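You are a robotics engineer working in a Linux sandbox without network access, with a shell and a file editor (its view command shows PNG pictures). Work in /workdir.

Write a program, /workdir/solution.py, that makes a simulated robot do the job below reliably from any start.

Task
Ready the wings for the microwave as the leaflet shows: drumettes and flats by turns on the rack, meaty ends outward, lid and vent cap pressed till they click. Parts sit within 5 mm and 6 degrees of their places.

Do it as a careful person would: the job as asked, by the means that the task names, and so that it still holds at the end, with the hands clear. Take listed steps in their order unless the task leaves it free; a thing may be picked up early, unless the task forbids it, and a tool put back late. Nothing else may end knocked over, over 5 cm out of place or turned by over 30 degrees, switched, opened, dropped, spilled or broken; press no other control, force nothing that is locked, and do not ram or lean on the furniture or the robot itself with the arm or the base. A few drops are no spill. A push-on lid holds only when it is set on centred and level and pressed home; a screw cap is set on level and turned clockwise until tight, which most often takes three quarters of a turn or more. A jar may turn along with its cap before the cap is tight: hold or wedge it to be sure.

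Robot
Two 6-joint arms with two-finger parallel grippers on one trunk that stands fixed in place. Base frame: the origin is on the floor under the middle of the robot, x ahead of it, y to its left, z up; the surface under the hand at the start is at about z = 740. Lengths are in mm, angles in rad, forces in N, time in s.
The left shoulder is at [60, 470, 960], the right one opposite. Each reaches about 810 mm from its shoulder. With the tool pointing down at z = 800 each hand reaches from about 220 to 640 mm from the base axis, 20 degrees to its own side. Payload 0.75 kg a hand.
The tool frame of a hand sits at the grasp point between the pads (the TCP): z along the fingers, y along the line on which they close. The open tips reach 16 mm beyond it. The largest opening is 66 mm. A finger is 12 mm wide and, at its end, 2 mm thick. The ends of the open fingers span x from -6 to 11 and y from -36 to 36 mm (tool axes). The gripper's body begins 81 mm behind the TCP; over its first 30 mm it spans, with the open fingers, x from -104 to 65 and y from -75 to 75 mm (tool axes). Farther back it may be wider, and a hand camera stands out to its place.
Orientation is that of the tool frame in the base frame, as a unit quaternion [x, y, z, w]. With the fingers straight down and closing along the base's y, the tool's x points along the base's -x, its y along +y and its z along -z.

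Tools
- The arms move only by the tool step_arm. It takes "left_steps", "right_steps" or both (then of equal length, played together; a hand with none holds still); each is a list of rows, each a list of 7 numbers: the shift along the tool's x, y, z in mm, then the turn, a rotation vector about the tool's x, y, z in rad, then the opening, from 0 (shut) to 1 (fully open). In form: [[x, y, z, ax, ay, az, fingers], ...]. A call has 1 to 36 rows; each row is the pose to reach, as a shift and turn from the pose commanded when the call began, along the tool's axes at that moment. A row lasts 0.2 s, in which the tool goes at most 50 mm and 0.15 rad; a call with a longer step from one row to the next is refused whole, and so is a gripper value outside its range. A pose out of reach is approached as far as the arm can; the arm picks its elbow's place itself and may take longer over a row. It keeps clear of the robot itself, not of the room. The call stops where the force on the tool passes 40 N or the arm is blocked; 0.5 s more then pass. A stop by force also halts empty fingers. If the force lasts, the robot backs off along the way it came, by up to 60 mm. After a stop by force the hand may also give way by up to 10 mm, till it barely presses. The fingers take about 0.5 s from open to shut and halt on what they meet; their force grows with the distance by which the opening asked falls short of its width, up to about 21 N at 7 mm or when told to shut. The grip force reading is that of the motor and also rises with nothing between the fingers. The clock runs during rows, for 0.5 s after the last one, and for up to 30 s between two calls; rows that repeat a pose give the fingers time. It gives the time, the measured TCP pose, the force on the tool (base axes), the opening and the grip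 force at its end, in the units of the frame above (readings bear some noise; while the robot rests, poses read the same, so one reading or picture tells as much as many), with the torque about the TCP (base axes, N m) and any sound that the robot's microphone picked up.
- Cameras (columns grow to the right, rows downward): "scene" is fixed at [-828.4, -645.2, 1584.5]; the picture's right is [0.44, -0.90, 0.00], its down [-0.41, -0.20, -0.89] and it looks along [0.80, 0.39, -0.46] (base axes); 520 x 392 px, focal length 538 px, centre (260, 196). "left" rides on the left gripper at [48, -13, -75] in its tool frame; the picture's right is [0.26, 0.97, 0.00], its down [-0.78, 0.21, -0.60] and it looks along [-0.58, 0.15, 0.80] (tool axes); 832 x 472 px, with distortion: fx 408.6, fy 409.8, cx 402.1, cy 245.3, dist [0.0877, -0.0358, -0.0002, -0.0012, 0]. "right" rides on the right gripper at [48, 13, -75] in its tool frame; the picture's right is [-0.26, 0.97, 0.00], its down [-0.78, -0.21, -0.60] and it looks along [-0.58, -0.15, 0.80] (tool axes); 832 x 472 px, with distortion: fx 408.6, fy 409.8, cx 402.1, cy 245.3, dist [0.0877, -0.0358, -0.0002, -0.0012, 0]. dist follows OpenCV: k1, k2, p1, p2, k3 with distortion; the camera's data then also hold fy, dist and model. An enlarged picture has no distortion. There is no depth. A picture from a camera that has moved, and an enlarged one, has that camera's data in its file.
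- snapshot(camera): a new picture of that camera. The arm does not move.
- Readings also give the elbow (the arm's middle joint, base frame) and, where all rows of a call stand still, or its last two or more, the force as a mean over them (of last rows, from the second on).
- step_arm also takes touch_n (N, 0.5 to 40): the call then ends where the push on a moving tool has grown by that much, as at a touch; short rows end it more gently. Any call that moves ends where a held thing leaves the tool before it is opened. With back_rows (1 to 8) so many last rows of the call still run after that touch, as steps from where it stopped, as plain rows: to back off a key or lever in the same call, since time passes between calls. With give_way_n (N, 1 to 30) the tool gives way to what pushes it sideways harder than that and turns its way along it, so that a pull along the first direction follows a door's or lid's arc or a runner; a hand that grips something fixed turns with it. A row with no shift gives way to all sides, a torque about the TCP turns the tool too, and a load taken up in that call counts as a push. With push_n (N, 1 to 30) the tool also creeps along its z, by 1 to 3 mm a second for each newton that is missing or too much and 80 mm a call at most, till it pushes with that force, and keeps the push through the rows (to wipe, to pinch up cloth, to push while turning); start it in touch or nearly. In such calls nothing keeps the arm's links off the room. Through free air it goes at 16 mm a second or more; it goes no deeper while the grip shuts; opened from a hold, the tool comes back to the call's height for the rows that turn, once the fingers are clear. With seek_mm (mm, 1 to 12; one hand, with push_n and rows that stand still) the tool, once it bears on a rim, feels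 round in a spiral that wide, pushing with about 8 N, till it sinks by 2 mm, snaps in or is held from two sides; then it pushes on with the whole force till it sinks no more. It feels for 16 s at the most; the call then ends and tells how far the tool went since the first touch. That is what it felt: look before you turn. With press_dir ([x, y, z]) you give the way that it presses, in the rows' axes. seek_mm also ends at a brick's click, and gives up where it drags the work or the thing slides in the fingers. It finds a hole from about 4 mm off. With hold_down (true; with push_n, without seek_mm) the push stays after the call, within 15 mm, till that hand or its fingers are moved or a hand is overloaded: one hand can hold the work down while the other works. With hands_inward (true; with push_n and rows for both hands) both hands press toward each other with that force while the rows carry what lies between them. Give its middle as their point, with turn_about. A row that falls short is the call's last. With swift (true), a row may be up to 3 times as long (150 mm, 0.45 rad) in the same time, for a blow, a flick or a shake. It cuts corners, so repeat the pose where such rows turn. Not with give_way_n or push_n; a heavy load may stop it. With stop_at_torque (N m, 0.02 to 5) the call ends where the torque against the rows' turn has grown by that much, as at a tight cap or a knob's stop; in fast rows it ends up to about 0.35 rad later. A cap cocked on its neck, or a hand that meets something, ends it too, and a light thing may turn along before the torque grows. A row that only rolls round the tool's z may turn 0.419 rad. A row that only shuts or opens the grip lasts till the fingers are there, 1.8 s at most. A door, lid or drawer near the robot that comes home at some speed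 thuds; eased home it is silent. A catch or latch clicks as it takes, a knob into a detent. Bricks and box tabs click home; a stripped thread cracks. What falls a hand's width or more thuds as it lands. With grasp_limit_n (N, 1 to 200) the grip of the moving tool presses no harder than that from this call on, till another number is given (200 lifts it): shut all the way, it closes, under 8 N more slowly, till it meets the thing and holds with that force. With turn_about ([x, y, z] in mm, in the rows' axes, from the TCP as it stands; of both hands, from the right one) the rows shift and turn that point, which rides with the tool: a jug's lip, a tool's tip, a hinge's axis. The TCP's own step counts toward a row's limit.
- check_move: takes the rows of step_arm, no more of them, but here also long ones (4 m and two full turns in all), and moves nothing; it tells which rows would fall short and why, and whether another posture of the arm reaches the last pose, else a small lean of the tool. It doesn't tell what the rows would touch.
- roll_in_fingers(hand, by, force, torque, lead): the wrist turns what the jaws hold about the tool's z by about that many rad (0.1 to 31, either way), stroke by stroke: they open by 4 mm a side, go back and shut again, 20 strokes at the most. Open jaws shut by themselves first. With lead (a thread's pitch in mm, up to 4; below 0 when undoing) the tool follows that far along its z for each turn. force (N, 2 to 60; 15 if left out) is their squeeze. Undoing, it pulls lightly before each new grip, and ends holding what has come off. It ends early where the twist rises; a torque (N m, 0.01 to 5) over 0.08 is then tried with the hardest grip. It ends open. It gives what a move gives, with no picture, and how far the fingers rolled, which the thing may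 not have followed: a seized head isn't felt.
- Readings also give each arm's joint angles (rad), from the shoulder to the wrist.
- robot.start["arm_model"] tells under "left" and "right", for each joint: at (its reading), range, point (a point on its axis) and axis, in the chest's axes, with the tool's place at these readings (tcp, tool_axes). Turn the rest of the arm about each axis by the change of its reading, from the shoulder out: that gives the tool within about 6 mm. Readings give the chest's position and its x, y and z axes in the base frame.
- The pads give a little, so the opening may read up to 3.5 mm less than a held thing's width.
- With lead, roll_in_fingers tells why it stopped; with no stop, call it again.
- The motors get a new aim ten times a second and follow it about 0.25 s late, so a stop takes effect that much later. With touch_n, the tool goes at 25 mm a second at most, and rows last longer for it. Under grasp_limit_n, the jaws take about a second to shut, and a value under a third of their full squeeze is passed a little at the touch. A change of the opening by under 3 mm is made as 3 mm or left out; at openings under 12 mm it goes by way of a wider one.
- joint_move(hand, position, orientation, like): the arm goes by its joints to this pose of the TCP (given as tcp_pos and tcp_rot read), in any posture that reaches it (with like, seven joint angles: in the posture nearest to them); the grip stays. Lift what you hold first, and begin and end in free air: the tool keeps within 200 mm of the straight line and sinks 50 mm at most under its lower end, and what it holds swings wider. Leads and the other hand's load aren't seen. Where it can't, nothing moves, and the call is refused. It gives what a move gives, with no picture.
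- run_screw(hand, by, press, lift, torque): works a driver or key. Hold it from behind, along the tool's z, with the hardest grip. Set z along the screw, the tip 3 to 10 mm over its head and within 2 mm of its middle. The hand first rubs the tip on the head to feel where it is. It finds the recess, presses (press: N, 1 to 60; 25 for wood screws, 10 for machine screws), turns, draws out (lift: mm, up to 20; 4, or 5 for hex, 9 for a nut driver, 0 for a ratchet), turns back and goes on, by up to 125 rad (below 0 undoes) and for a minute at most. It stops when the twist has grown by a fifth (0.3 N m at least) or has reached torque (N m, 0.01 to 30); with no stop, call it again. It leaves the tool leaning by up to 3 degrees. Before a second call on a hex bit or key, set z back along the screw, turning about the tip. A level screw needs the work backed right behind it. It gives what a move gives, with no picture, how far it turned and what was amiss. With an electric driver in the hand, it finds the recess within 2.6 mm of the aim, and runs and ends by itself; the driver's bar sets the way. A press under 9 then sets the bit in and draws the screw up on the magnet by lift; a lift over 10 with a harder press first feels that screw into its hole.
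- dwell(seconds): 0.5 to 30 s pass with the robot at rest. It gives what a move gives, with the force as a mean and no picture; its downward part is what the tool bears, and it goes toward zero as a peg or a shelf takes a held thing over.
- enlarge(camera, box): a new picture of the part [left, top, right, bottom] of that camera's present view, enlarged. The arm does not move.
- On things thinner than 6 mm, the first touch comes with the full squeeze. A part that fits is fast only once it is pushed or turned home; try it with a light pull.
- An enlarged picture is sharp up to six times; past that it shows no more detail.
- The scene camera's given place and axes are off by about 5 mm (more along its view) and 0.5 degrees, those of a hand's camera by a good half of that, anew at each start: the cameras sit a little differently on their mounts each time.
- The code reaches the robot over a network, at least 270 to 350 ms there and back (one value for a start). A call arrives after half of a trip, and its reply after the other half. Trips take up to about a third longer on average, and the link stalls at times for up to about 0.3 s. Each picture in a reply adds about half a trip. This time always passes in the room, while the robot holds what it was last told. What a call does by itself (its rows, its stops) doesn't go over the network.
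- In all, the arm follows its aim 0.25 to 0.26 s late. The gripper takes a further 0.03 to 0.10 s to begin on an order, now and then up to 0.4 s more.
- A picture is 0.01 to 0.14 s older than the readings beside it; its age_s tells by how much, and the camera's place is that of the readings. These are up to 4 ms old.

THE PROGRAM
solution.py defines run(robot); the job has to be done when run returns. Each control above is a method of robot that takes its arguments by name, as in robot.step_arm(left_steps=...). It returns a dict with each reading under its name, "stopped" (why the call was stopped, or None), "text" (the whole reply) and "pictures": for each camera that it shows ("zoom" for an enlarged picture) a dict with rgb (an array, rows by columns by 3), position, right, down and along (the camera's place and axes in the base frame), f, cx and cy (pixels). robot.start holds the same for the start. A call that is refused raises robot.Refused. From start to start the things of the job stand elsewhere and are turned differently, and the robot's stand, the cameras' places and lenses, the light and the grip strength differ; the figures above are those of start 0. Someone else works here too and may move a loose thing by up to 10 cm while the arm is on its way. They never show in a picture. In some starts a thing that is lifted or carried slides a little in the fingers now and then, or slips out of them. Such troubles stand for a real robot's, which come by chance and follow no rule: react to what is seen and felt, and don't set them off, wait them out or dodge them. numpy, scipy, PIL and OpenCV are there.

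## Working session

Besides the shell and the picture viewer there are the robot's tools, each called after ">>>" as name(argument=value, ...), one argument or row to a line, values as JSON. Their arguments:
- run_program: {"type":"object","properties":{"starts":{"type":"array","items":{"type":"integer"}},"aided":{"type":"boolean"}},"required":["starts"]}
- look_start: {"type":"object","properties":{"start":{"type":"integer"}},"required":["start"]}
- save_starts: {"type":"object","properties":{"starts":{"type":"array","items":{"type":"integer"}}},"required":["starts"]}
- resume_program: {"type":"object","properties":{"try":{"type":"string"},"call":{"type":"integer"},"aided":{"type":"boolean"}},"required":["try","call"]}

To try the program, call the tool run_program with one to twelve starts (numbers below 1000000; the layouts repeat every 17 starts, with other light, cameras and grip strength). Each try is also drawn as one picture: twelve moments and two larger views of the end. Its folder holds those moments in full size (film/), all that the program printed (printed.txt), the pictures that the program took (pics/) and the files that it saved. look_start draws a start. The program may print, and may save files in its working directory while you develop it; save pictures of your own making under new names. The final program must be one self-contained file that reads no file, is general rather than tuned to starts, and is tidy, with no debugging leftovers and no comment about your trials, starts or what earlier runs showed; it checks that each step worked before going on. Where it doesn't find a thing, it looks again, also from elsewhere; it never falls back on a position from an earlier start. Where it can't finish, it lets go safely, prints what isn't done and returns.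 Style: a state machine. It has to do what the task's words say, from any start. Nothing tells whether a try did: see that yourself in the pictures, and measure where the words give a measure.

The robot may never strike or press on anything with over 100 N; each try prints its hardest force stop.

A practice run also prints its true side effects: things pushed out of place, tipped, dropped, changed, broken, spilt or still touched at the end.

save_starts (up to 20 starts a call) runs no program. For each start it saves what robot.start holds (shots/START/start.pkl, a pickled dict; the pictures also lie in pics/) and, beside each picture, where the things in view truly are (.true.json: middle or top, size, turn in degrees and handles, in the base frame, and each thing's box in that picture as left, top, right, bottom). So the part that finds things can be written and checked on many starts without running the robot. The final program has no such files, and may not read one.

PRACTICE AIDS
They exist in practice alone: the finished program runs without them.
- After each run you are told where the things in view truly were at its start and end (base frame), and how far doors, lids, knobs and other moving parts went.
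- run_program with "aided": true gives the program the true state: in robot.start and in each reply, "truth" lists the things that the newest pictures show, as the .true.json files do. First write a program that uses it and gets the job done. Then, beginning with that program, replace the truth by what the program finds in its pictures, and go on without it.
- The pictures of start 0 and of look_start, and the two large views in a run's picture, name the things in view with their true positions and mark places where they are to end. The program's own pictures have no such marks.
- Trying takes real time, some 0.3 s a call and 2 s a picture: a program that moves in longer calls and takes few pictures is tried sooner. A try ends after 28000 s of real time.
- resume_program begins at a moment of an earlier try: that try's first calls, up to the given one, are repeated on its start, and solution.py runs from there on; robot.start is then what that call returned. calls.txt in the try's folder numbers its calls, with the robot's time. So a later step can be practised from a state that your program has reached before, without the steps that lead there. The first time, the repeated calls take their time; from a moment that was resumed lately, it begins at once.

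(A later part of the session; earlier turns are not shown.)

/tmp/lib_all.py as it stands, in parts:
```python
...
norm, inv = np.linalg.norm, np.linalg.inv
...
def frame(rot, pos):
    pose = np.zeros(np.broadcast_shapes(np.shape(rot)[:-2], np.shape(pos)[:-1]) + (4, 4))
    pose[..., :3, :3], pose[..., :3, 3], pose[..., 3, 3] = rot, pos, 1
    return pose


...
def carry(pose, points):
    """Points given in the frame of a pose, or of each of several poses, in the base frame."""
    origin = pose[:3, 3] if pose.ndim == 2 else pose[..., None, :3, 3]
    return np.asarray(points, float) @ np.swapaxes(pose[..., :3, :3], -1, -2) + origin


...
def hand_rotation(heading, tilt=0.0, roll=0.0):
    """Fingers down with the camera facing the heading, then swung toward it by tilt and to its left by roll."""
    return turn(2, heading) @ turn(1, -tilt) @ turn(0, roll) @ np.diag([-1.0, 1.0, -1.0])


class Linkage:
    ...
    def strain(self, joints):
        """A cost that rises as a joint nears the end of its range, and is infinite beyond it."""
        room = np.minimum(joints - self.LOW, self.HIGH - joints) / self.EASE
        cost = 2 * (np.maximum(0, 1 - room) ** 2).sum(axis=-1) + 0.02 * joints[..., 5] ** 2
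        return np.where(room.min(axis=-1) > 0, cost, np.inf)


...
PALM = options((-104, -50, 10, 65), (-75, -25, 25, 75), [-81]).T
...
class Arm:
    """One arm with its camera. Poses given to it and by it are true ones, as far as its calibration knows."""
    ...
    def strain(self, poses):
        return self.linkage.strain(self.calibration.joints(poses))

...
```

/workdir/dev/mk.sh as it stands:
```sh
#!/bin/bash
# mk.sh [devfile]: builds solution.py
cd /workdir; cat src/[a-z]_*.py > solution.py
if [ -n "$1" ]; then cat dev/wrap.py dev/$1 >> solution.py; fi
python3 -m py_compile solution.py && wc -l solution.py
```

```bash
cd /workdir; cat src/j_job.py; cat dev/wrap.py dev/y1.py dev/z1.py
```

```text
# ---------------------------------------------------------------- the job

class Job:
    """The state machine. Each state looks before it acts, so it can be run again after a setback."""
    SETBACKS = 10  # a state is given up after so many in a row
    CORRECTIONS = 20  # the most wings that are put right
    TURNS = 120  # the job is given up when states have run so often
    BEFORE_WINGS = 5  # the state to go back to when the dish may have been moved out of reach
    BASES = {RACK: DISH, POT: RACK, LID: POT, COVER: DISH, CAP: COVER}
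    # What shows the platter's place past a part.
    GUIDES = {RACK: [DISH], POT: [RACK, DISH], LID: [RACK, DISH], COVER: [LID], CAP: [COVER, LID]}
    FORCES = {LID: (10, 15, 20, 26), CAP: (13, 17, 21, 26)}

    def __init__(self, robot):
        self.hands = Hands(robot)
        self.states = [
            ("looking round", self.survey),
            ("dish in reach", self.place_dish),
            ("rack in the dish", lambda: self.seat(RACK)),
            ("sauce pot in the hub", lambda: self.seat(POT)),
            ("lid clicked on", lambda: self.seat(LID)),
            ("dish in reach", self.place_dish),
            ("drumettes on the rack", lambda: self.lay(DRUMETTE)),
            ("flats on the rack", lambda: self.lay(FLAT)),
            ("cover on the dish", lambda: self.seat(COVER)),
            ("vent cap clicked on", lambda: self.seat(CAP))]
        self.latched = set()
        self.stores = []  # places where loose wings lie
        self.loaded = False  # whether wings lie on the rack
        self.parity = self.corrections = 0

    def run(self):
        state, setbacks = 0, Counter()
        for _ in range(self.TURNS):
            if state == len(self.states) or setbacks[state] == self.SETBACKS:
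                break
            name, step = self.states[state]
            self.hands.failures = setbacks[state]
            try:
                self.hands.let_go()
                done = step()
                setbacks[state] = 0
                state += done
            except Setback as setback:
                print(f"{name}: {setback}")
                setbacks[state] += 1
                if isinstance(setback, OutOfReach) and COVER not in self.hands.platter:
                    state = min(state, self.BEFORE_WINGS)
        self.stand_clear()
        left_over = dict.fromkeys(name for name, _ in self.states[state:])
        print("Not done: " + ", ".join(left_over) if left_over else "The wings are ready for the microwave.")

    def stand_clear(self):
        for _ in range(3):
            try:
                self.hands.let_go()
                for arm in self.hands.arms:
                    self.hands.park(arm)
                return
            except Setback as setback:
                print(f"standing clear: {setback}")

    # Each state gives True when it is done, and False when it has made headway and is to run again.

    def survey(self):
        hands = self.hands
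        hands.calibrate(hands.left, RACK)
        hands.calibrate(hands.right, DISH)
        hands.align()
        for arm in (hands.right, hands.left):
            for view, middle in hands.sweep(arm):
                for part in self.BASES.keys() - hands.places.keys():
                    hands.sight(arm, view, part, middle, 330)
                if hands.places.keys() >= self.BASES.keys():
                    return True
        return True

    def place_dish(self):
        """Slide the dish to where both arms reach it."""
        hands = self.hands
        for _ in range(3):
            arm = hands.nearest_arm(hands.places[DISH])
            hands.find(DISH, arm)
            way = self.way_for_dish(arm)
            if not way:
                break
            hands.drag(*way)
        hands.align()
        return True

    def awkwardness(self, points):
        """How far the arms would have to stretch to fill a dish that stands at each of these points."""
        wrists = np.array([circle(radius, 0, 16)[:, :2] for radius in (0, 75, 150)])  # as a hand leans over a bay
        ways = [points - arm.linkage.shoulder[:2] for arm in self.hands.arms]
        left, right = norm(ways, axis=-1)
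        bays = norm(np.array(ways)[..., None, None, :] + wrists, axis=-1).min(axis=-2)
        farthest, shared = bays.min(axis=0).max(axis=-1), np.sort(bays.max(axis=0))[..., 4]
        beyond = np.maximum(0, [left - 560, right - 575, left - 680, right - 625, farthest - 560, shared - 600])
        return np.tensordot([0.5, 1, 2, 4, 5, 5], beyond, 1) / 20

    def way_for_dish(self, arm):
        """An arm, a hold and a step over free table that bring the dish to a clearly better place, or None."""
        hands = self.hands
        start = hands.places[DISH][:2, 3]
        if self.awkwardness(start) < 0.8:
            return None
        grid = plan_grid(start, 450, 5.0)
        views = list(hands.views(arm, [330, start[1] / 2, TABLE], 450))
        room = hands.clearance(views, grid, DISH.hull(hands.places[DISH]))

        def room_at(steps):
            return room[tuple(np.moveaxis(((steps + 450) / 5).round().astype(int), -1, 0))]

        steps = grid[room > 140][:, :2] - start
        steps = steps[room_at(np.linspace(0, 1, 30)[:, None, None] * steps).min(axis=0) > min(132, room[90, 90] - 3)]
        gains = self.awkwardness(start) - self.awkwardness(start + steps) - norm(steps, axis=1) / 400
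        for step in steps[np.argsort(-gains)[:(gains > 0.9).sum():3]]:
            askew = wrap(np.arctan2(step[1], step[0]) - yaw_of(hands.places[RACK]), np.pi / 4)
            between_wings, free_behind = abs(askew) > 18 * DEG, room_at(WALL.handle * step / norm(step)) > 50
            for hold, possible in ((DISH, between_wings or not self.loaded), (WALL, free_behind)):
                plan = hands.plan(hold, *hands.drag_ends(step))
                if possible and plan.cost < 4:
                    return plan.arm, hold, step
        return None

    def seat_of(self, part):
        return level(*self.hands.places[self.BASES[part]][:2, 3], part.seat)

    def seat(self, part):
        """Put a round part on the platter, press it home if it latches, and check it."""
        hands = self.hands
        if part not in hands.platter:
            self.fetch(part)
        sits = self.sits(part)
        if sits and part in self.FORCES and part not in self.latched:
            arm, clicks = hands.right, hands.right.clicks
            hands.push_down(arm, part, self.FORCES[part])
            if arm.clicks > clicks:
                self.latched.add(part)
                return False
        elif sits:
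            return True
        hands.platter.remove(part)
        hands.astray.add(part)
        self.latched.discard(part)
        raise Setback(f"the {part.name} does not sit right")

    def sits(self, part):
        """Whether a part is seen level and centred on the platter."""
        hands, arm = self.hands, self.hands.right
        for view in hands.views(arm, self.seat_of(part)[:3, 3] + [0, 0, part.height / 2], 300, 4):
            if hands.sight_platter(arm, view, guides=self.GUIDES[part]):
                pose = hands.sight(arm, view, part, self.seat_of(part)[:3, 3], 15)
                if pose is not None and apart(pose, self.seat_of(part)) < 4.5:
                    return True
        return False

    def fetch(self, part):
        hands = self.hands
        if part is POT and POT in hands.astray:
            hands.stand_pot_up()
        hands.find(part)
        cost, arm, _ = hands.plan(part, hands.places[part], self.seat_of(part))
        if cost > 4 and LID not in hands.platter:
            self.place_dish()
            arm = hands.plan(part, hands.places[part], self.seat_of(part)).arm

        def locate_seat(view):
            seen = hands.witness() if part is RACK else hands.sight_platter(arm, view, guides=self.GUIDES[part])
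            return self.seat_of(part) if seen else None

        source, tool = hands.approach(arm, part, hands.places[part], self.seat_of(part),
                                      lambda view: hands.sight(arm, view, part, hands.places[part][:3, 3], 110))
        hands.pick(arm, part, source, tool)
        clicks = arm.clicks
        hands.put(self.seat_of(part), locate_seat)
        if part in self.FORCES and arm.clicks == clicks:
            arm.press(self.FORCES[part][:3])
        if arm.clicks > clicks:
            self.latched.add(part)
        hands.release()
        hands.places[part] = level(*hands.places[part][:2, 3], part.seat, yaw_of(hands.places[part]))
        hands.platter.append(part)

    def inspect(self, kind):
        """The rack's bays and the wings on the platter. Each bay must be seen, and what is amiss from three sides."""
        hands = self.hands
        near = norm(hands.places[DISH][:2, 3] - hands.left.linkage.shoulder[:2]) < 620
        arm, sightings, result = hands.left if near else hands.right, [], None
        empty, lid_on = np.zeros(len(BAYS), bool), False
        for count, view in enumerate(hands.views(arm, hands.places[DISH][:3, 3] + [0, 0, 20], 320, 6, -0.35), 1):
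            if not hands.sight_platter(arm, view, guides=[RACK]):
                continue
            rack = hands.places[RACK]
            hands.sight(arm, view, DISH, rack[:3, 3], 15)
            lid_on |= hands.sight(arm, view, LID, rack[:3, 3], 15) is not None
            bays = [rack @ bay for bay in BAYS]
            sightings += [wing._replace(pose=inv(rack) @ wing.pose)
                          for wing in hands.wings_in(view, rack[:3, 3], 110, bays)]
            wings = [wing._replace(pose=rack @ wing.pose) for wing in consensus(sightings)]
            empty |= [seen_empty(view, bay) for bay in bays]
            if all(empty | [any(apart(bay, wing.pose) < 40 for wing in wings) for bay in bays]):
                result = bays, wings
                if count >= 3 or lid_on and all(any(self.lies_in(w, bay, kind) for bay in bays) for w in wings):
                    break
        if result is None:
            hands.find(DISH)
            raise Setback("the wings on the rack are not clearly seen")
        if not lid_on:
            self.seat(LID)
        return result

    def lies_in(self, wing, bay, kind):
        """Whether a wing may stay as it lies. The limits are tightest for the kind that is being laid."""
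        slack = 1.0 if wing.kind is kind and self.corrections < 4 else 1.3
        return (wing.lie is wing.kind and apart(wing.pose, bay) < 3.3 * slack
                and abs(wrap(yaw_of(wing.pose) - yaw_of(bay))) < 4 * DEG * slack)

    def lay(self, kind):
        """Lay one wing, or put one right."""
        hands = self.hands
        if LID not in hands.platter:
            self.seat(LID)
        bays, wings = self.inspect(kind)
        self.loaded = bool(wings)
        votes = Counter((int(np.argmin(apart(np.array(bays), wing.pose))) + (wing.kind is FLAT)) % 2 for wing in wings)
        if votes[1 - self.parity] > votes[self.parity] + 1:
            self.parity = 1 - self.parity
        own = {each: bays[(self.parity + (each is FLAT)) % 2::2] for each in GLAZES}

        def free(some, mover=None):
            others = [wing.pose for wing in wings if wing is not mover]
            return sorted((bay for bay in some if all(apart(bay, pose) > 36 for pose in others)),
                          key=self.remoteness, reverse=True)

        misplaced = [wing for wing in wings if not any(self.lies_in(wing, bay, kind) for bay in own[wing.kind])]
        if misplaced:
            wing = max(misplaced, key=lambda wing: bool(free(own[wing.kind], wing)))
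            goals = free(own[wing.kind], wing)
            if not goals or wing.lie is not wing.kind or not any(alike(wing.pose, bay, 12, 0.25) for bay in bays):
                return self.lay_aside(wing)
            if not any(self.lies_in(wing, bay, kind) for bay in bays):
                self.count_correction()
            goals.sort(key=lambda bay: (apart(bay, wing.pose) > 25, hands.plan(wing.kind, wing.pose, bay).cost > 4))
            return self.move_wing(wing, goals[0])
        for wanted in (DRUMETTE, kind):
            if free(own[wanted]):
                return self.fill(free(own[wanted])[0], wanted, wings, free(bays))
        return True

    def remoteness(self, pose):
        """The wings come from the left, so the bays are filled from the right."""
        return norm(pose[:3, 3] - self.hands.left.linkage.shoulder)

    def fill(self, goal, kind, wings, free_bays):
        """Bring a wing to a bay, or to a nearer one from which the other arm can take it on."""
        hands = self.hands
        moves = [(hands.plan(kind, wing.pose, goal).cost + 1.5, wing, goal) for wing in wings
                 if wing.kind is kind and self.remoteness(wing.pose) < self.remoteness(goal) - 10]
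        onward = [0 if bay is goal else hands.plan(kind, bay, goal).cost + 2.5
                  + 10 * (self.remoteness(bay) > self.remoteness(goal) - 20) for bay in free_bays]
        for wing in self.loose_wings(kind):
            for bay, more in zip(free_bays, onward):
                moves.append((hands.plan(kind, wing.pose, bay).cost + more + 2 * (wing.lie is not kind), wing, bay))
        cost, wing, bay = min(moves, key=lambda move: move[0])
        if not np.isfinite(cost):
            raise OutOfReach(f"no {kind.name} can be brought to the rack")
        return self.move_wing(wing, bay)

    def loose_wings(self, kind):
        """Wings of a kind that lie in reach off the platter: where such were last seen, or else anywhere."""
        hands = self.hands

        def loose(view, middle):
            return [wing for wing in hands.wings_in(view, middle, 260)
                    if apart(wing.pose, hands.places[DISH]) > DISH.radius
                    and np.isfinite(hands.plan(wing.kind, wing.pose, wing.pose).cost)]

        leads = (wing.pose for arm in hands.arms for view, middle in hands.sweep(arm)
                 for wing in loose(view, middle) if wing.kind is kind)
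        for place in itertools.chain(self.stores, leads):
            for view in hands.views(hands.nearest_arm(place), place[:3, 3], 330, 2):
                wings = loose(view, place[:3, 3])
                if any(wing.kind is kind for wing in wings):
                    self.stores = [level(*np.mean([wing.pose[:3, 3] for wing in wings], axis=0))]
                    return [wing for wing in wings if wing.kind is kind]
        raise Setback(f"no {kind.name} is to be seen")

    def count_correction(self):
        self.corrections += 1
        if self.corrections > self.CORRECTIONS:
            raise Setback("the wings do not stay in their places")

    def lay_aside(self, wing):
        """Set a wing upright on the table, from where it is the next to be laid."""
        self.count_correction()
        self.stores = [self.hands.set_upright(wing)]
        return False

    def move_wing(self, wing, goal):
        hands = self.hands
        arm, bay = hands.plan(wing.kind, wing.pose, goal).arm, inv(hands.places[RACK]) @ goal

        def locate_bay(view):
            before = hands.places[DISH]
            seen = hands.sight_platter(arm, view, guides=(DISH, RACK, LID))
            if seen and apart(hands.places[DISH], before) > 8:
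                seen = hands.sight(arm, view, RACK, hands.places[DISH][:3, 3], 15) is not None
            return hands.places[RACK] @ bay if seen else None

        wing, tool, ready = hands.approach_wing(arm, wing, goal)
        if not ready:
            return self.lay_aside(wing)
        hands.pick(arm, wing.kind, wing.pose, tool)
        hands.put(goal, locate_bay)
        hands.release()
        return False


def run(robot):
    Job(robot).run()


# ======== dev only
import pickle as _pk, time as _tm, traceback as _tb
np.set_printoptions(precision=2, suppress=True, linewidth=170)
class Logged:
    def __init__(s, robot):
        s._r=robot; s.start=robot.start; s.Refused=robot.Refused; s.log=[('start',None,s._strip(robot.start))]; s.truth={}; s.looks=[]; s.seen=[]
        s._truth(robot.start)
    def _strip(s,r):
        d={k:v for k,v in r.items() if k!='pictures'}
        d['pictures']={c:{k:v for k,v in p.items() if k!='rgb'} for c,p in r.get('pictures',{}).items()}
        return d
    def _truth(s,r):
        if r.get('truth') is not None: s.seen=r['truth']; s.truth.update({t['name']:t for t in r['truth']})
    def __getattr__(s,name):
        def call(**k):
            try: r=getattr(s._r,name)(**k)
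            except s.Refused as e:
                s.log.append((name,k,{'refused':str(e),'pictures':{}})); raise
            s.log.append((name,k,s._strip(r))); s._truth(r); return r
        return call
    def save(s): _pk.dump((s.log,s.looks),open('log.pkl','wb'))
def odd(reply):
    return [x for x in reply['text'].split('\n') if not x.startswith(('left_','right_','clock','chest','left joints','right joints','head '))]
NAMES={'dish':'round baking dish','rack':'crisping rack','pot':'sauce pot','lid':'sauce pot lid','cap':'vent cap','cover':'splash cover','drumette':'barbecue drumette','flat':'honey wing flat'}
UN=np.repeat([DEG,1,DEG,1,DEG],[6,3,3,1,2])
def spy(cls,name,fn):
    f=getattr(cls,name)
    def g(*a,**k):
        r=f(*a,**k); fn(r,*a,**k); return r
    setattr(cls,name,g)
def tru(r,part,near=None):
    ts=[t for t in r.seen if t['name']==NAMES[part.name]] or ([r.truth[NAMES[part.name]]] if NAMES[part.name] in r.truth and near is None else [])
    if not ts: return None
    t=ts[0] if near is None else min(ts,key=lambda t:norm(np.array(t['centre'][:2])-near[:2]))
    return np.array([*t['centre'][:2],t['foot_top_z'][0],t['yaw'],t['tilt']])
def watch(r):
    def rec(v,arm): r.looks.append(dict(call=len(r.log)-1,side=arm.side,error=arm.calibration.error.copy(),doubt=arm.calibration.doubt.copy(),swing=arm.calibration.swing,width=arm.width)); v.n=len(r.looks)-1
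    spy(Arm,'look',rec)
def restore(robot,run,call):
    """a Job as it was in an earlier aided run"""
    log,looks=_pk.load(open('/workdir/runs/'+run+'/log.pkl','rb')); now=robot.start
    r=Logged(robot); r.start=log[0][2]
    from PIL import Image
    for h in ('left','right'): r.start['pictures'][h]['rgb']=np.array(Image.open('/workdir/runs/'+run+'/pics/000_%s.png'%h).convert('RGB'))
    pass; r.log[0]=log[0]; watch(r); J=Job(r); H=J.hands
    cur=r.dwell(seconds=.5)
    for a in H.arms:
        l=[x for x in looks if x['side']==a.side and x['call']<=call][-1]; c=a.calibration
        c.error,c.doubt,c.swing=l['error'],l['doubt'],l['swing']; c.sightings=[None]*9; a.take_in(cur); a.command=a.reading; a.get_in_step()
    H.learn=lambda arm,view,part,fit,foot,u:fit.pose
    T={}
    for n,k,x in log[:call]: T.update({t['name']:t for t in x.get('truth') or []})
    for p in (DISH,RACK,POT,LID,COVER,CAP):
        t=T[NAMES[p.name]]; H.places[p]=level(*t['centre'][:2],t['foot_top_z'][0],np.radians(t['yaw']))
        if p is not DISH and apart(H.places[p],H.places[DISH])<20: H.platter.append(p); H.places[p][2,3]=p.seat
    return r,J,H

def run(robot):
    r,J,H=restore(robot,'034_start43',255)
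    H.places[POT]=level(306,-171,740); H.astray.add(POT)
    spy(Bench,'tipped_pot',lambda res,s,a:print('tipped',None if res is None else (res[:3,3],yaw_of(res)/DEG,tilt_of(res)/DEG),r.truth['sauce pot']))
    spy(Hands,'look_in_hand',lambda res,s,**k:print('held',s.hold.pose[:3,3],s.hold.arm.width,r.truth['sauce pot']['tilt']))
    spy(Hands,'put_back',lambda res,s:print('put back',s.hold.arm.tool[:3,2],s.hold.refuge[:3,2:].T,r.truth['sauce pot']))
    spy(Hands,'stand_pot_up',lambda res,s:print('stood',r.truth['sauce pot']))
    for k in range(3):
        try: H.let_go(); print(J.seat(POT)); break
        except Setback as e: print('setback',e)
    r.save()
def tline(r,part,pose):
    t=tru(r,part,pose[:3,3]) if part in MESHES else tru(r,part)
    if t is None: return 'no truth'
    return 'err %s yaw %.1f tilt %.1f/%.0f'%((pose[:3,3]-t[:3]).round(1),np.degrees(wrap(yaw_of(pose)-np.radians(t[3]),2*np.pi if part in MESHES else np.pi/4)),np.degrees(tilt_of(pose)),t[4])
_run=run
def run(robot):
    r=Logged(robot); watch(r); J=Job(r); H=J.hands; out=open('trace.txt','w'); last={}
    def P(*a): print(len(r.log)-1,'L%d'%(len(r.looks)-1),*a,file=out); out.flush()
    g=globals(); f0=g['fit_part']
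    def fp(view,part,*a,**k):
        f=f0(view,part,*a,**k); last.setdefault('fits',[]).append('%.2f/%d'%(f.share,f.count)); return f
    g['fit_part']=fp
    def fits(): return ' '.join(last.pop('fits',[]))
    spy(Bench,'sight',lambda res,s,arm,view,part,near,span:P('  sight',arm.side,part.name,None if res is None else '%s %s'%(res[:3,3].round(1),tline(r,part,res)),fits()))
    spy(Bench,'wings_in',lambda res,s,*a:(fits(),[P('  wing',w.kind.name,w.lie and round(w.lie.roll/DEG),'%.2f'%w.share,w.pose[:3,3].round(1),tline(r,w.kind,w.pose),'sure %.2f'%w.sure) for w in res]))
    spy(Hands,'look_in_hand',lambda res,s,**k:P('  held',s.hold.part.name,s.hold.pose[:3,3].round(1),(s.hold.arm.tool@s.hold.pose)[:3,3].round(1),tline(r,s.hold.part,s.hold.arm.tool@s.hold.pose),fits(),'w',s.hold.arm.width))
    spy(Hands,'approach',lambda res,s,arm,part,*a:P('approach',arm.side,part.name,'tool',res[1][:3,3].round(),'lean %.0f'%np.degrees(np.arccos(-res[1][2,2])),'q',arm.calibration.joints(res[1])))
    spy(Hands,'reach',lambda res,s,arm,tool,o:P(' reached',gap(tool,arm.tool)/[1,1,1,DEG,DEG,DEG]))
    spy(Hands,'lower',lambda res,s,t,h:P(' lowered',res,gap(t,s.hold.arm.tool@s.hold.pose)/[1,1,1,DEG,DEG,DEG],'q',s.hold.arm.joints,'F',s.hold.arm.reply[s.hold.arm.side+'_contact_force']))
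    spy(Hands,'witness',lambda res,s:P('  witness',res,s.places[DISH][:3,3].round(1),tline(r,DISH,s.places[DISH]),fits()))
    spy(Bench,'align',lambda res,s:P('aligned',[np.degrees(a.calibration.swing).round(2) for a in s.arms]))
    spy(Hands,'drag',lambda res,s,arm,hold,step:P('dragged',arm.side,hold.handle,step))
    spy(Arm,'press',lambda res,a,f:P(' pressed',a.clicks,[(np.round(x[2][a.side+'_contact_force']),np.round(x[2][a.side+'_tcp_pos'],1)) for x in r.log[-5:] if a.side+'_tcp_pos' in x[2]]))
    spy(Arm,'take_in',lambda res,a,rep:[P('  !!',x) for x in odd(rep) if x and not x.startswith('stops so')])
    spy(Hands,'berths',lambda res,s,a,*w:P('BERTHS',a.side,len(res[1])))
    spy(Hands,'cramped_plan',lambda res,s,a,w,o:P('CRAMPED',a.side,'%.1f'%res.cost,'obstr %.1f'%s.obstruction(res.tool,w.kind.width+14,w,o),(inv(w.pose)@res.tool)[:3,3],res.tool[:3,2],len(o)))
    spy(Hands,'approach_wing',lambda res,s,*a:P('  ready',res[2],'%.1f'%s.obstruction(res[1],res[0].kind.width+20,res[0],[])))
    spy(Hands,'roll_back',lambda res,s,a,w:P('ROLLED BACK',round(w.lie.roll/DEG)))
    if 'inject' in g: inject(r,J,H,P)
    spy(Job,'move_wing',lambda res,s,w,goal:P('MOVED',w.kind.name,'corrections',s.corrections))
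    def wrapstate(name,f):
        def h():
            P('STATE',name,'cpu %.0f'%_tm.process_time())
            try: return f()
            except Setback as e: P('SETBACK',e); raise
        return h
    J.states=[(n,wrapstate(n,f)) for n,f in J.states]
    try: J.run()
    except Exception: _tb.print_exc()
    finally: r.save(); print('calls',len(r.log),'looks',len(r.looks),'clock',H.left.reply['clock'],H.right.reply['clock'])
```

```bash
cd /workdir; cat dev/cl.py; cat runs/036_start43/printed.txt; python3 dev/cl.py 036_start43 right 0 200 | head -120
```

```text
import pickle,sys,glob,numpy as np
log,looks=pickle.load(open(glob.glob('/workdir/runs/'+sys.argv[1])[0]+'/log.pkl','rb')); h=sys.argv[2]
for i in range(int(sys.argv[3]),int(sys.argv[4])+1):
    n,k,r=log[i]; s=k.get(h+'_steps')
    if n=='snapshot': print(i,n); continue
    print(i,n,s and (len(s),np.round(s[-1],2).tolist()),k.get('grasp_limit_n'),'|',r.get('clock'),r.get(h+'_tcp_pos'),'w',r.get(h+'_gripper_width'),r.get(h+'_gripper_force'),'F',r.get(h+'_contact_force'),r.get('stopped'))
tipped (array([ 255.74, -198.39,  738.75]), np.float64(-155.12150921931385), np.float64(1.298879728181384)) {'name': 'sauce pot', 'centre': [253.0, -200.0, 763.0], 'size': [46.0, 46.0, 48.0], 'yaw': 116.0, 'tilt': 90, 'foot_top_z': [731.0, 795.0]}
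setback the right arm stopped: out of reach
tipped (array([ 254.89, -198.7 ,  738.77]), np.float64(-153.78721117633063), np.float64(0.3599262146276481)) {'name': 'sauce pot', 'centre': [253.0, -200.0, 763.0], 'size': [46.0, 46.0, 48.0], 'yaw': 116.0, 'tilt': 90, 'foot_top_z': [731.0, 795.0]}
setback the right arm stopped: out of reach
tipped (array([ 255.79, -198.46,  738.41]), np.float64(-154.87969589866844), np.float64(0.916314859933169)) {'name': 'sauce pot', 'centre': [253.0, -200.0, 763.0], 'size': [46.0, 46.0, 48.0], 'yaw': 116.0, 'tilt': 90, 'foot_top_z': [731.0, 795.0]}
setback the right arm stopped: out of reachTraceback (most recent call last):
  File "/workdir/dev/cl.py", line 4, in <module>
    n,k,r=log[i]; s=k.get(h+'_steps')
                    ^^^^^
AttributeError: 'NoneType' object has no attribute 'get'
```

```bash
cd /workdir; python3 dev/cl.py 036_start43 right 1 60 | cut -c1-220; python3 - <<'E'
import pickle
log,looks=pickle.load(open('/workdir/runs/036_start43/log.pkl','rb'))
for i,(n,k,r) in enumerate(log):
    if 'out of reach' in r.get('text',''): print(i,n,r['text'][:900]); print(log[i-1][2]['right_joint angles']);print()
E
```

```text
1 dwell None None | 592.2 [312.0, -173.1, 889.4] w 66.1 0.0 F [0.1, 0.5, 0.7] None
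2 joint_move None None | 593.3 [312.0, -173.1, 889.4] w 66.1 0.1 F [-0.7, -0.1, 0.7] None
3 joint_move None None | 594.5 [311.7, -173.7, 889.2] w 66.1 0.0 F [0.7, 0.3, -0.8] None
4 step_arm (2, [-1.55, -0.06, -14.16, 0.0, -0.01, 0.0, 1.0]) None | 595.9 [311.2, -173.7, 897.2] w 66.1 0.0 F [-0.5, 1.4, -4.7] None
5 joint_move None None | 596.9 [311.5, -173.7, 897.6] w 66.1 0.1 F [0.4, 0.4, -0.4] None
6 step_arm (5, [46.1, 26.52, -85.94, 0.0, 0.22, 0.0, 1.0]) None | 598.7 [262.9, -195.3, 977.6] w 66.1 0.1 F [0.5, -0.1, -3.7] None
7 snapshot
8 joint_move None None | 602.0 [263.1, -194.9, 978.1] w 66.1 0.1 F [1.1, 1.3, 0.0] None
9 step_arm (6, [58.86, 10.71, 96.51, 0.01, -0.29, -0.07, 1.0]) None | 604.0 [207.5, -249.4, 898.9] w 66.1 0.0 F [4.1, 5.5, -0.8] None
10 snapshot
11 joint_move None None | 606.1 [206.9, -251.0, 898.7] w 66.1 0.1 F [-0.9, -3.0, -1.3] None
12 step_arm (14, [-6.48, -66.23, 0.66, -0.15, -0.11, -0.9, 1.0]) None | 609.8 [262.1, -282.2, 899.4] w 66.1 0.1 F [-5.0, -1.7, 0.3] None
13 step_arm (2, [2.47, 3.48, 10.05, -0.01, 0.0, -0.0, 1.0]) None | 611.1 [263.6, -281.7, 893.7] w 66.1 0.1 F [0.4, 0.5, 3.1] None
14 snapshot
15 step_arm (2, [-3.25, -4.88, -12.35, 0.02, -0.0, 0.0, 1.0]) None | 613.9 [263.4, -281.9, 898.4] w 66.1 0.0 F [0.4, 0.1, -4.3] None
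16 joint_move None None | 614.9 [263.8, -282.3, 898.6] w 66.1 0.0 F [1.5, 1.1, -1.0] None
17 step_arm (27, [-104.03, 32.98, 12.91, 0.19, 0.15, 1.79, 1.0]) None | 621.2 [204.0, -195.0, 905.3] w 66.1 0.0 F [-1.1, -4.4, -1.2] None
18 snapshot
19 joint_move None None | 623.4 [204.1, -194.7, 905.6] w 66.1 0.1 F [-0.3, 0.7, -1.1] None
20 step_arm (15, [-13.35, 59.9, 4.06, 0.09, -0.19, 0.91, 1.0]) None | 627.2 [215.3, -137.4, 901.0] w 66.1 0.0 F [-1.5, -7.1, 0.2] None
21 step_arm (2, [0.77, -2.66, 10.35, 0.01, -0.0, -0.0, 1.0]) None | 628.5 [215.6, -135.7, 894.5] w 66.1 0.0 F [0.2, 0.4, 3.8] None
22 snapshot
23 joint_move None None | 630.6 [215.3, -136.2, 894.1] w 66.1 0.1 F [-1.1, 0.4, -0.5] None
24 step_arm (21, [-273.27, -27.16, -148.86, -0.01, 0.36, -1.22, 1.0]) None | 635.7 [350.3, -326.2, 1094.9] w 66.1 0.1 F [-1.4, 0.9, -4.0] None
25 snapshot
26 joint_move None None | 637.4 [350.1, -326.4, 1095.4] w 66.1 0.1 F [-2.9, -0.7, -2.1] None
27 step_arm (14, [2.77, -68.77, 1.04, 0.18, -0.0, -0.88, 1.0]) None | 641.1 [372.8, -390.0, 1094.5] w 66.1 0.0 F [7.5, 4.1, 3.3] None
28 snapshot
29 joint_move None None | 642.9 [372.7, -390.2, 1094.5] w 66.1 0.1 F [0.8, -0.1, -0.8] None
30 step_arm (26, [-118.68, 24.42, -24.74, -0.36, 0.0, 1.75, 1.0]) None | 648.9 [386.2, -268.8, 1094.4] w 66.1 0.1 F [-7.3, -3.7, -4.7] None
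31 snapshot
32 joint_move None None | 651.4 [385.6, -268.8, 1094.7] w 66.1 0.1 F [-3.2, -2.1, -2.7] None
33 step_arm (32, [44.58, -9.27, 109.71, 0.34, -0.31, -1.87, 1.0]) None | 658.7 [324.6, -245.7, 997.0] w 66.1 0.1 F [4.9, 4.2, 1.7] None
34 step_arm (32, [-24.91, 100.83, 84.71, 0.39, 0.07, -2.17, 1.0]) None | 665.9 [249.2, -207.9, 899.3] w 66.1 0.0 F [1.5, 1.1, 1.6] None
35 step_arm (7, [-29.55, 0.42, 68.18, -0.01, 0.01, 0.02, 1.0]) None | 668.2 [251.8, -207.8, 825.9] w 66.1 0.1 F [-0.5, 0.6, 3.7] None
36 step_arm (3, [-0.0, 0.0, 0.0, 0.0, 0.0, -0.0, 1.0]) 200 | 669.7 [251.8, -208.1, 825.4] w 66.1 0.2 F [0.3, 1.4, 3.1] None
37 step_arm (5, [-14.09, -1.64, 31.61, 0.0, 0.01, -0.0, 1.0]) None | 671.3 [254.2, -207.5, 800.6] w 66.1 0.1 F [-0.1, 0.1, 2.2] None
38 step_arm (7, [47.68, -0.31, -95.2, 0.02, -0.0, 0.0, 1.0]) None | 673.6 [249.3, -209.0, 897.0] w 66.1 0.0 F [-0.2, 0.2, -4.4] None
39 joint_move None None | 674.7 [249.4, -208.6, 897.3] w 66.1 0.1 F [0.9, 1.4, -0.3] None
40 step_arm (20, [8.73, 18.19, -40.5, -0.3, -0.15, 1.35, 1.0]) None | 679.6 [244.6, -228.7, 937.0] w 66.1 0.1 F [-3.0, -4.5, -2.1] None
41 step_arm (20, [-11.97, 17.88, -46.21, -0.37, 0.11, 1.2, 1.0]) None | 684.5 [213.4, -225.3, 977.8] w 66.1 0.0 F [-1.7, -2.4, -0.4] None
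42 snapshot
43 joint_move None None | 688.0 [213.5, -225.1, 978.0] w 66.1 0.0 F [-0.1, 1.4, -0.5] None
44 step_arm (6, [5.97, -9.81, 84.25, 0.01, -0.29, -0.0, 1.0]) None | 690.0 [207.7, -248.8, 899.0] w 66.1 0.0 F [2.6, 5.6, -1.0] None
45 step_arm (2, [0.1, 2.43, 0.17, -0.0, 0.0, 0.0, 1.0]) None | 691.3 [207.5, -249.0, 898.6] w 66.1 0.1 F [3.7, 4.4, 0.1] None
46 snapshot
47 joint_move None None | 693.4 [207.3, -249.2, 898.5] w 66.1 0.0 F [0.7, 3.0, -1.2] None
48 step_arm (14, [-5.97, -66.45, 0.41, -0.15, -0.1, -0.89, 1.0]) None | 697.1 [261.7, -283.0, 898.9] w 66.1 0.1 F [-5.6, -2.4, -0.2] None
49 step_arm (2, [1.74, 3.87, 10.52, -0.01, 0.0, -0.0, 1.0]) None | 698.4 [262.6, -281.4, 893.0] w 66.1 0.0 F [0.5, -0.5, 2.9] None
50 snapshot
51 step_arm (2, [-3.43, -4.01, -12.61, 0.02, -0.0, -0.0, 1.0]) None | 700.7 [262.7, -281.5, 898.6] w 66.1 0.0 F [-0.6, 0.3, -5.1] None
52 joint_move None None | 701.7 [263.1, -281.9, 898.7] w 66.1 0.0 F [1.4, -0.2, -1.0] None
53 step_arm (27, [-103.81, 31.24, 13.69, 0.2, 0.15, 1.8, 1.0]) None | 708.0 [203.9, -194.1, 904.4] w 66.1 0.1 F [-1.1, -4.8, -0.3] None
54 snapshot
55 joint_move None None | 710.1 [203.7, -193.8, 904.5] w 66.1 0.0 F [-0.6, 0.1, -1.0] None
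56 step_arm (14, [-13.56, 59.11, 3.42, 0.09, -0.19, 0.91, 1.0]) None | 713.8 [215.2, -137.3, 900.3] w 66.1 0.0 F [-2.1, -6.9, -1.1] None
57 step_arm (2, [0.84, -2.65, 10.66, 0.01, -0.0, -0.0, 1.0]) None | 715.0 [216.1, -135.4, 893.2] w 66.1 0.0 F [1.0, 0.8, 2.2] None
58 snapshot
59 step_arm (2, [-0.79, 3.86, -16.99, -0.02, 0.02, -0.0, 1.0]) None | 717.4 [215.1, -136.4, 898.5] w 66.1 0.1 F [0.6, -0.4, -5.1] None
60 joint_move None None | 718.4 [215.0, -136.8, 898.9] w 66.1 0.1 F [-0.6, -2.5, -1.4] None
37 step_arm clock: 671.3
left_tcp_pos: [335.3, 463.7, 991.7]
left_tcp_rot: [0.011, 0.999, -0.035, -0.005]
left_contact_force: [-0.2, -0.2, 0.3]
left_ft_torque: [-0.02, 0.01, 0.04]
left_gripper_width: 66.1
left_gripper_force: 0.0
left_joint angles: [-0.026, -0.239, 0.0, 2.061, 0.072, 1.332, -0.068]
left_elbow: [47.1, 469.9, 1266.0]
right_tcp_pos: [254.2, -207.5, 800.6]
right_tcp_rot: [0.95, 0.208, 0.233, -0.026]
right_contact_force: [-0.1, 0.1, 2.2]
right_ft_torque: [-0.07, -0.05, 0.02]
right_gripper_width: 66.1
right_gripper_force: 0.1
right_joint angles: [1.138, 0.192, 0.0, 2.459, -1.168, 0.368, -1.353]
right_elbow: [108.9, -365.0, 1243.0]
right hand out of reach, approached as far as the arm can: row 4 (row 4: the arm would meet the robot's body; short by 6.0 mm and 0.0 rad)
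right joints allow a turn about the tool's z of: [0.873, -0.175]
chest position: [0.0, -0.2, 959.9]
chest axes: [[1.0, 0.0, 
[1.14, 0.098, 0.0, 2.449, -0.918, 0.421, -1.623]

74 step_arm clock: 759.0
left_tcp_pos: [335.3, 463.8, 991.7]
left_tcp_rot: [0.011, 0.999, -0.035, -0.005]
left_contact_force: [0.7, 0.1, 0.4]
left_ft_torque: [-0.03, -0.04, 0.03]
left_gripper_width: 66.1
left_gripper_force: 0.1
left_joint angles: [-0.026, -0.239, 0.0, 2.061, 0.072, 1.332, -0.068]
left_elbow: [47.1, 469.9, 1266.0]
right_tcp_pos: [253.3, -207.8, 795.5]
right_tcp_rot: [0.95, 0.221, 0.218, -0.032]
right_contact_force: [-0.2, 1.9, 2.4]
right_ft_torque: [-0.06, -0.03, 0.0]
right_gripper_width: 66.1
right_gripper_force: 0.1
right_joint angles: [1.115, 0.202, 0.0, 2.459, -1.131, 0.328, -1.426]
right_elbow: [112.0, -363.9, 1242.1]
right hand out of reach, approached as far as the arm can: row 5 (row 5: the arm would meet the robot's body; short by 4.0 mm and 0.0 rad)
right joints allow a turn about the tool's z of: [0.873, -0.175]
chest position: [0.0, -0.2, 959.9]
chest axes: [[1.0, 0.0, 0.
[1.119, 0.093, 0.0, 2.443, -0.833, 0.4, -1.738]

111 step_arm clock: 848.3
left_tcp_pos: [335.3, 463.8, 991.8]
left_tcp_rot: [0.011, 0.999, -0.035, -0.005]
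left_contact_force: [0.0, 0.9, 0.0]
left_ft_torque: [-0.03, 0.01, -0.02]
left_gripper_width: 66.1
left_gripper_force: 0.1
left_joint angles: [-0.026, -0.239, 0.0, 2.061, 0.072, 1.332, -0.068]
left_elbow: [47.1, 469.9, 1266.0]
right_tcp_pos: [254.4, -207.8, 798.6]
right_tcp_rot: [0.95, 0.21, 0.23, -0.025]
right_contact_force: [0.1, 1.2, 3.4]
right_ft_torque: [-0.11, -0.05, 0.01]
right_gripper_width: 66.1
right_gripper_force: 0.1
right_joint angles: [1.134, 0.201, 0.0, 2.457, -1.168, 0.363, -1.358]
right_elbow: [110.0, -363.0, 1242.1]
right hand out of reach, approached as far as the arm can: row 4 (row 4: the arm would meet the robot's body; short by 4.0 mm and 0.0 rad)
right joints allow a turn about the tool's z of: [0.873, -0.175]
chest position: [0.0, -0.2, 959.9]
chest axes: [[1.0, 0.0, 0.0]
[1.134, 0.103, 0.0, 2.447, -0.916, 0.412, -1.627]
```

View /workdir/start0/pics/000_scene.png

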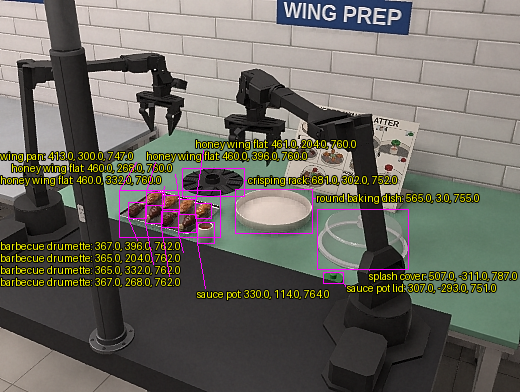

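```bash
cd /workdir; python3 - <<'E'
import pickle,glob,re,collections
C=collections.Counter()
for f in sorted(glob.glob('runs/*/log.pkl')):
    try: log,looks=pickle.load(open(f,'rb'))
    except Exception as e: continue
    for i,(n,k,r) in enumerate(log):
        t=r.get('text','') or ''
        for l in t.split('\n'):
            if 'out of reach' in l: print(f,i,l[:200])
        if 'refused' in r: print(f,i,'REF',r['refused'][:200])
E
```

```text
runs/016_start9/log.pkl 48 left hand out of reach, approached as far as the arm can: row 10 (row 10: the arm would meet the robot's body; short by 1.0 mm and 0.087 rad)
runs/016_start9/log.pkl 49 left hand out of reach, approached as far as the arm can: row 5 (row 5: the arm would meet the robot's body; short by 7.0 mm and 0.087 rad)
runs/016_start9/log.pkl 50 REF row 8 steps farther than a row can; nothing moved
runs/017_start0/log.pkl 256 right hand out of reach, approached as far as the arm can: row 17 (row 17: the arm would meet the other arm; short by 5.0 mm and 0.035 rad)
runs/017_start0/log.pkl 258 left hand out of reach, approached as far as the arm can: row 1 (row 1: the arm would meet the other arm; short by 21.0 mm and 0.017 rad)
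runs/017_start0/log.pkl 260 left hand out of reach, approached as far as the arm can: row 1 (row 1: the arm would meet the other arm; short by 41.0 mm and 0.07 rad)
runs/017_start0/log.pkl 262 left hand out of reach, approached as far as the arm can: row 1 (row 1: the arm would meet the other arm; short by 39.0 mm and 0.07 rad)
runs/017_start0/log.pkl 264 left hand out of reach, approached as far as the arm can: row 1 (row 1: the arm would meet the other arm; short by 41.0 mm and 0.07 rad)
runs/017_start0/log.pkl 266 left hand out of reach, approached as far as the arm can: row 1 (row 1: the arm would meet the other arm; short by 40.0 mm and 0.07 rad)
runs/017_start0/log.pkl 268 left hand out of reach, approached as far as the arm can: row 1 (row 1: the arm would meet the other arm; short by 39.0 mm and 0.07 rad)
runs/017_start0/log.pkl 270 left hand out of reach, approached as far as the arm can: row 1 (row 1: the arm would meet the other arm; short by 42.0 mm and 0.07 rad)
runs/017_start0/log.pkl 272 left hand out of reach, approached as far as the arm can: row 1 (row 1: the arm would meet the other arm; short by 40.0 mm and 0.07 rad)
runs/017_start0/log.pkl 274 left hand out of reach, approached as far as the arm can: row 1 (row 1: the arm would meet the other arm; short by 40.0 mm and 0.07 rad)
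runs/025_start39/log.pkl 990 right hand out of reach, approached as far as the arm can: row 1 (row 1: the arm is stretched; short by 25.0 mm and 0.017 rad)
runs/031_start33/log.pkl 503 REF row 1 steps farther than a row can; nothing moved
runs/031_start33/log.pkl 505 REF row 1 steps farther than a row can; nothing moved
runs/031_start33/log.pkl 507 REF row 1 steps farther than a row can; nothing moved
runs/031_start33/log.pkl 508 REF row 1 steps farther than a row can; nothing moved
runs/031_start33/log.pkl 509 REF row 1 steps farther than a row can; nothing moved
runs/031_start33/log.pkl 510 REF row 1 steps farther than a row can; nothing moved
runs/031_start33/log.pkl 511 REF row 1 steps farther than a row can; nothing moved
runs/031_start33/log.pkl 512 REF row 1 steps farther than a row can; nothing moved
runs/031_start39/log.pkl 553 left hand out of reach, approached as far as the arm can: row 1 (row 1: joint 2 at its end (1 is at the shoulder); short by 24.0 mm and 0.0 rad)
runs/031_start39/log.pkl 555 REF row 2 steps farther than a row can; nothing moved
runs/031_start39/log.pkl 557 REF row 2 steps farther than a row can; nothing moved
runs/032_start22/log.pkl 782 right hand out of reach, approached as far as the arm can: row 6 (row 6: the arm is stretched; short by 5.0 mm and 0.0 rad)
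runs/032_start22/log.pkl 784 right hand out of reach, approached as far as the arm can: row 1 (row 1: the arm is stretched; short by 41.0 mm and 0.0 rad)
runs/032_start22/log.pkl 786 right hand out of reach, approached as far as the arm can: row 1 (row 1: the arm is stretched; short by 38.0 mm and 0.0 rad)
runs/036_start43/log.pkl 37 right hand out of reach, approached as far as the arm can: row 4 (row 4: the arm would meet the robot's body; short by 6.0 mm and 0.0 rad)
runs/036_start43/log.pkl 74 right hand out of reach, approached as far as the arm can: row 5 (row 5: the arm would meet the robot's body; short by 4.0 mm and 0.0 rad)
runs/036_start43/log.pkl 111 right hand out of reach, approached as far as the arm can: row 4 (row 4: the arm would meet the robot's body; short by 4.0 mm and 0.0 rad)
```

```bash
cd /workdir; cat > dev/y2.py <<'E'

def run(robot):
    a=Arm(robot,'right')
    pts=np.vstack([PALM,[75,0,-75]])
    def ok(goal):
        rows=[]
        for g in (goal,):
            s=inv(a.reading)@g
            rows.append([*s[:3,3],*Rotation.from_matrix(s[:3,:3]).as_rotvec(),1])
        t=robot.check_move(right_steps=rows)['text']
        return t
    first=True
    for y in (-200,):
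      for heading,tilt in ((0,0),(0,0.5),(np.pi-0.6,0),(np.pi-.6,-0.45),(np.pi/2,0)):
        for x in (160,190,220,250):
            res=[]
            for z in (760,780,800,830,860):
                g=frame(hand_rotation(heading,tilt),[x,y,z]); t=ok(g)
                if first: print(t); first=False
                p=carry(g,pts); b='body' in t
                res.append('%s z%d px%.0f pz%.0f s%.0f'%('BODY' if b else 'oth' if 'short' in t else 'ok',z,p[:,0].min(),p[np.argmin(p[:,0]),2],min(9,a.strain(g))))
            print('h%.1f t%.1f x%d'%(heading,tilt,x),res)
E
dev/mk.sh y2.py
```

```text
2039 solution.py
```

>>> run_program(
  starts=[0],
  aided=true,
)

```text
start 0: the program ran to its end; ended at 39 s after 100 calls; force stops 0; side effects: none; picture: runs/037_start0/film.png
truly, at the start (base frame, mm): round baking dish middle [565.0, 3.0, 755.0], turned -2.0 degrees; crisping rack middle [681.0, 302.0, 752.0], turned -73.0 degrees; barbecue drumette middle [367.0, 396.0, 762.0], turned 4.0 degrees; honey wing flat middle [460.0, 332.0, 760.0], turned -3.0 degrees; barbecue drumette middle [365.0, 204.0, 762.0], turned 178.0 degrees; honey wing flat middle [460.0, 268.0, 760.0], turned 2.0 degrees; barbecue drumette middle [365.0, 332.0, 762.0], turned -177.0 degrees; honey wing flat middle [460.0, 396.0, 760.0], turned -5.0 degrees; barbecue drumette middle [367.0, 268.0, 762.0], turned 5.0 degrees; honey wing flat middle [461.0, 204.0, 760.0], turned 176.0 degrees; sauce pot middle [330.0, 114.0, 764.0], turned -52.0 degrees; splash cover middle [507.0, -311.0, 787.0], turned -84.0 degrees; sauce pot lid middle [307.0, -293.0, 751.0], turned 78.0 degrees; vent cap middle [322.0, -386.0, 748.0], turned -169.0 degrees; wing pan middle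 [413.0, 300.0, 747.0], turned -90.0 degrees
truly, at the end (base frame, mm): round baking dish middle [565.0, 3.0, 755.0], turned -2.0 degrees; crisping rack middle [681.0, 302.0, 752.0], turned -73.0 degrees; barbecue drumette middle [367.0, 396.0, 762.0], turned 4.0 degrees; honey wing flat middle [460.0, 332.0, 760.0], turned -3.0 degrees; barbecue drumette middle [365.0, 204.0, 762.0], turned 178.0 degrees; honey wing flat middle [460.0, 268.0, 760.0], turned 2.0 degrees; barbecue drumette middle [365.0, 332.0, 762.0], turned -177.0 degrees; honey wing flat middle [460.0, 396.0, 760.0], turned -5.0 degrees; barbecue drumette middle [367.0, 268.0, 762.0], turned 5.0 degrees; honey wing flat middle [461.0, 204.0, 760.0], turned 176.0 degrees; sauce pot middle [330.0, 114.0, 764.0], turned -52.0 degrees; splash cover middle [507.0, -311.0, 787.0], turned -84.0 degrees; sauce pot lid middle [307.0, -293.0, 751.0], turned 78.0 degrees; vent cap middle [322.0, -386.0, 748.0], turned -169.0 degrees; wing pan middle [413.0, 300.0, 747.0], turned -90.0 degrees
835 s0', 'ok z780 px175 pz855 s0', 'ok z800 px175 pz875 s0', 'ok z830 px175 pz905 s0', 'ok z860 px175 pz935 s0']
h0.0 t0.5 x160 ['BODY z760 px58 pz790 s0', 'BODY z780 px58 pz810 s0', 'BODY z800 px58 pz830 s0', 'BODY z830 px58 pz860 s0', 'ok z860 px58 pz890 s0']
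h0.0 t0.5 x190 ['BODY z760 px88 pz790 s0', 'BODY z780 px88 pz810 s0', 'BODY z800 px88 pz830 s0', 'ok z830 px88 pz860 s0', 'ok z860 px88 pz890 s0']
h0.0 t0.5 x220 ['BODY z760 px118 pz790 s0', 'BODY z780 px118 pz810 s0', 'BODY z800 px118 pz830 s0', 'ok z830 px118 pz860 s0', 'ok z860 px118 pz890 s0']
h0.0 t0.5 x250 ['BODY z760 px148 pz790 s0', 'BODY z780 px148 pz810 s0', 'ok z800 px148 pz830 s0', 'ok z830 px148 pz860 s0', 'ok z860 px148 pz890 s0']
h2.5 t0.0 x160 ['BODY z760 px32 pz841 s0', 'BODY z780 px32 pz861 s0', 'BODY z800 px32 pz881 s0', 'BODY z830 px32 pz911 s0', 'ok z860 px32 pz941 s0']
h2.5 t0.0 x190 ['BODY z760 px62 pz841 s0', 'BODY z780 px62 pz861 s0', 'BODY z800 px62 pz881 s0', 'BODY z830 px62 pz911 s0', 'ok z860 px62 pz941 s0']
h2.5 t0.0 x220 ['BODY z760 px92 pz841 s0', 'BODY z780 px92 pz861 s0', 'ok z800 px92 pz881 s0', 'ok z830 px92 pz911 s0', 'ok z860 px92 pz941 s0']
h2.5 t0.0 x250 ['ok z760 px122 pz841 s0', 'ok z780 px122 pz861 s0', 'ok z800 px122 pz881 s0', 'ok z830 px122 pz911 s0', 'ok z860 px122 pz941 s0']
h2.5 t-0.5 x160 ['BODY z760 px11 pz788 s0', 'BODY z780 px11 pz808 s0', 'BODY z800 px11 pz828 s0', 'BODY z830 px11 pz858 s0', 'ok z860 px11 pz888 s0']
h2.5 t-0.5 x190 ['BODY z760 px41 pz788 s0', 'BODY z780 px41 pz808 s0', 'BODY z800 px41 pz828 s0', 'BODY z830 px41 pz858 s0', 'ok z860 px41 pz888 s0']
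h2.5 t-0.5 x220 ['BODY z760 px71 pz788 s0', 'BODY z780 px71 pz808 s0', 'BODY z800 px71 pz828 s0', 'ok z830 px71 pz858 s0', 'ok z860 px71 pz888 s0']
h2.5 t-0.5 x250 ['BODY z760 px101 pz788 s0', 'BODY z780 px101 pz808 s0', 'ok z800 px101 pz828 s0', 'ok z830 px101 pz858 s0', 'ok z860 px101 pz888 s0']
h1.6 t0.0 x160 ['BODY z760 px85 pz841 s0', 'BODY z780 px85 pz861 s0', 'BODY z800 px85 pz881 s0', 'BODY z830 px85 pz911 s0', 'ok z860 px85 pz941 s0']
h1.6 t0.0 x190 ['BODY z760 px115 pz841 s0', 'BODY z780 px115 pz861 s0', 'BODY z800 px115 pz881 s0', 'BODY z830 px115 pz911 s0', 'ok z860 px115 pz941 s0']
h1.6 t0.0 x220 ['BODY z760 px145 pz841 s0', 'BODY z780 px145 pz861 s0', 'BODY z800 px145 pz881 s0', 'ok z830 px145 pz911 s0', 'ok z860 px145 pz941 s0']
h1.6 t0.0 x250 ['ok z760 px175 pz841 s0', 'ok z780 px175 pz861 s0', 'ok z800 px175 pz881 s0', 'ok z830 px175 pz911 s0', 'ok z860 px175 pz941 s0']
```

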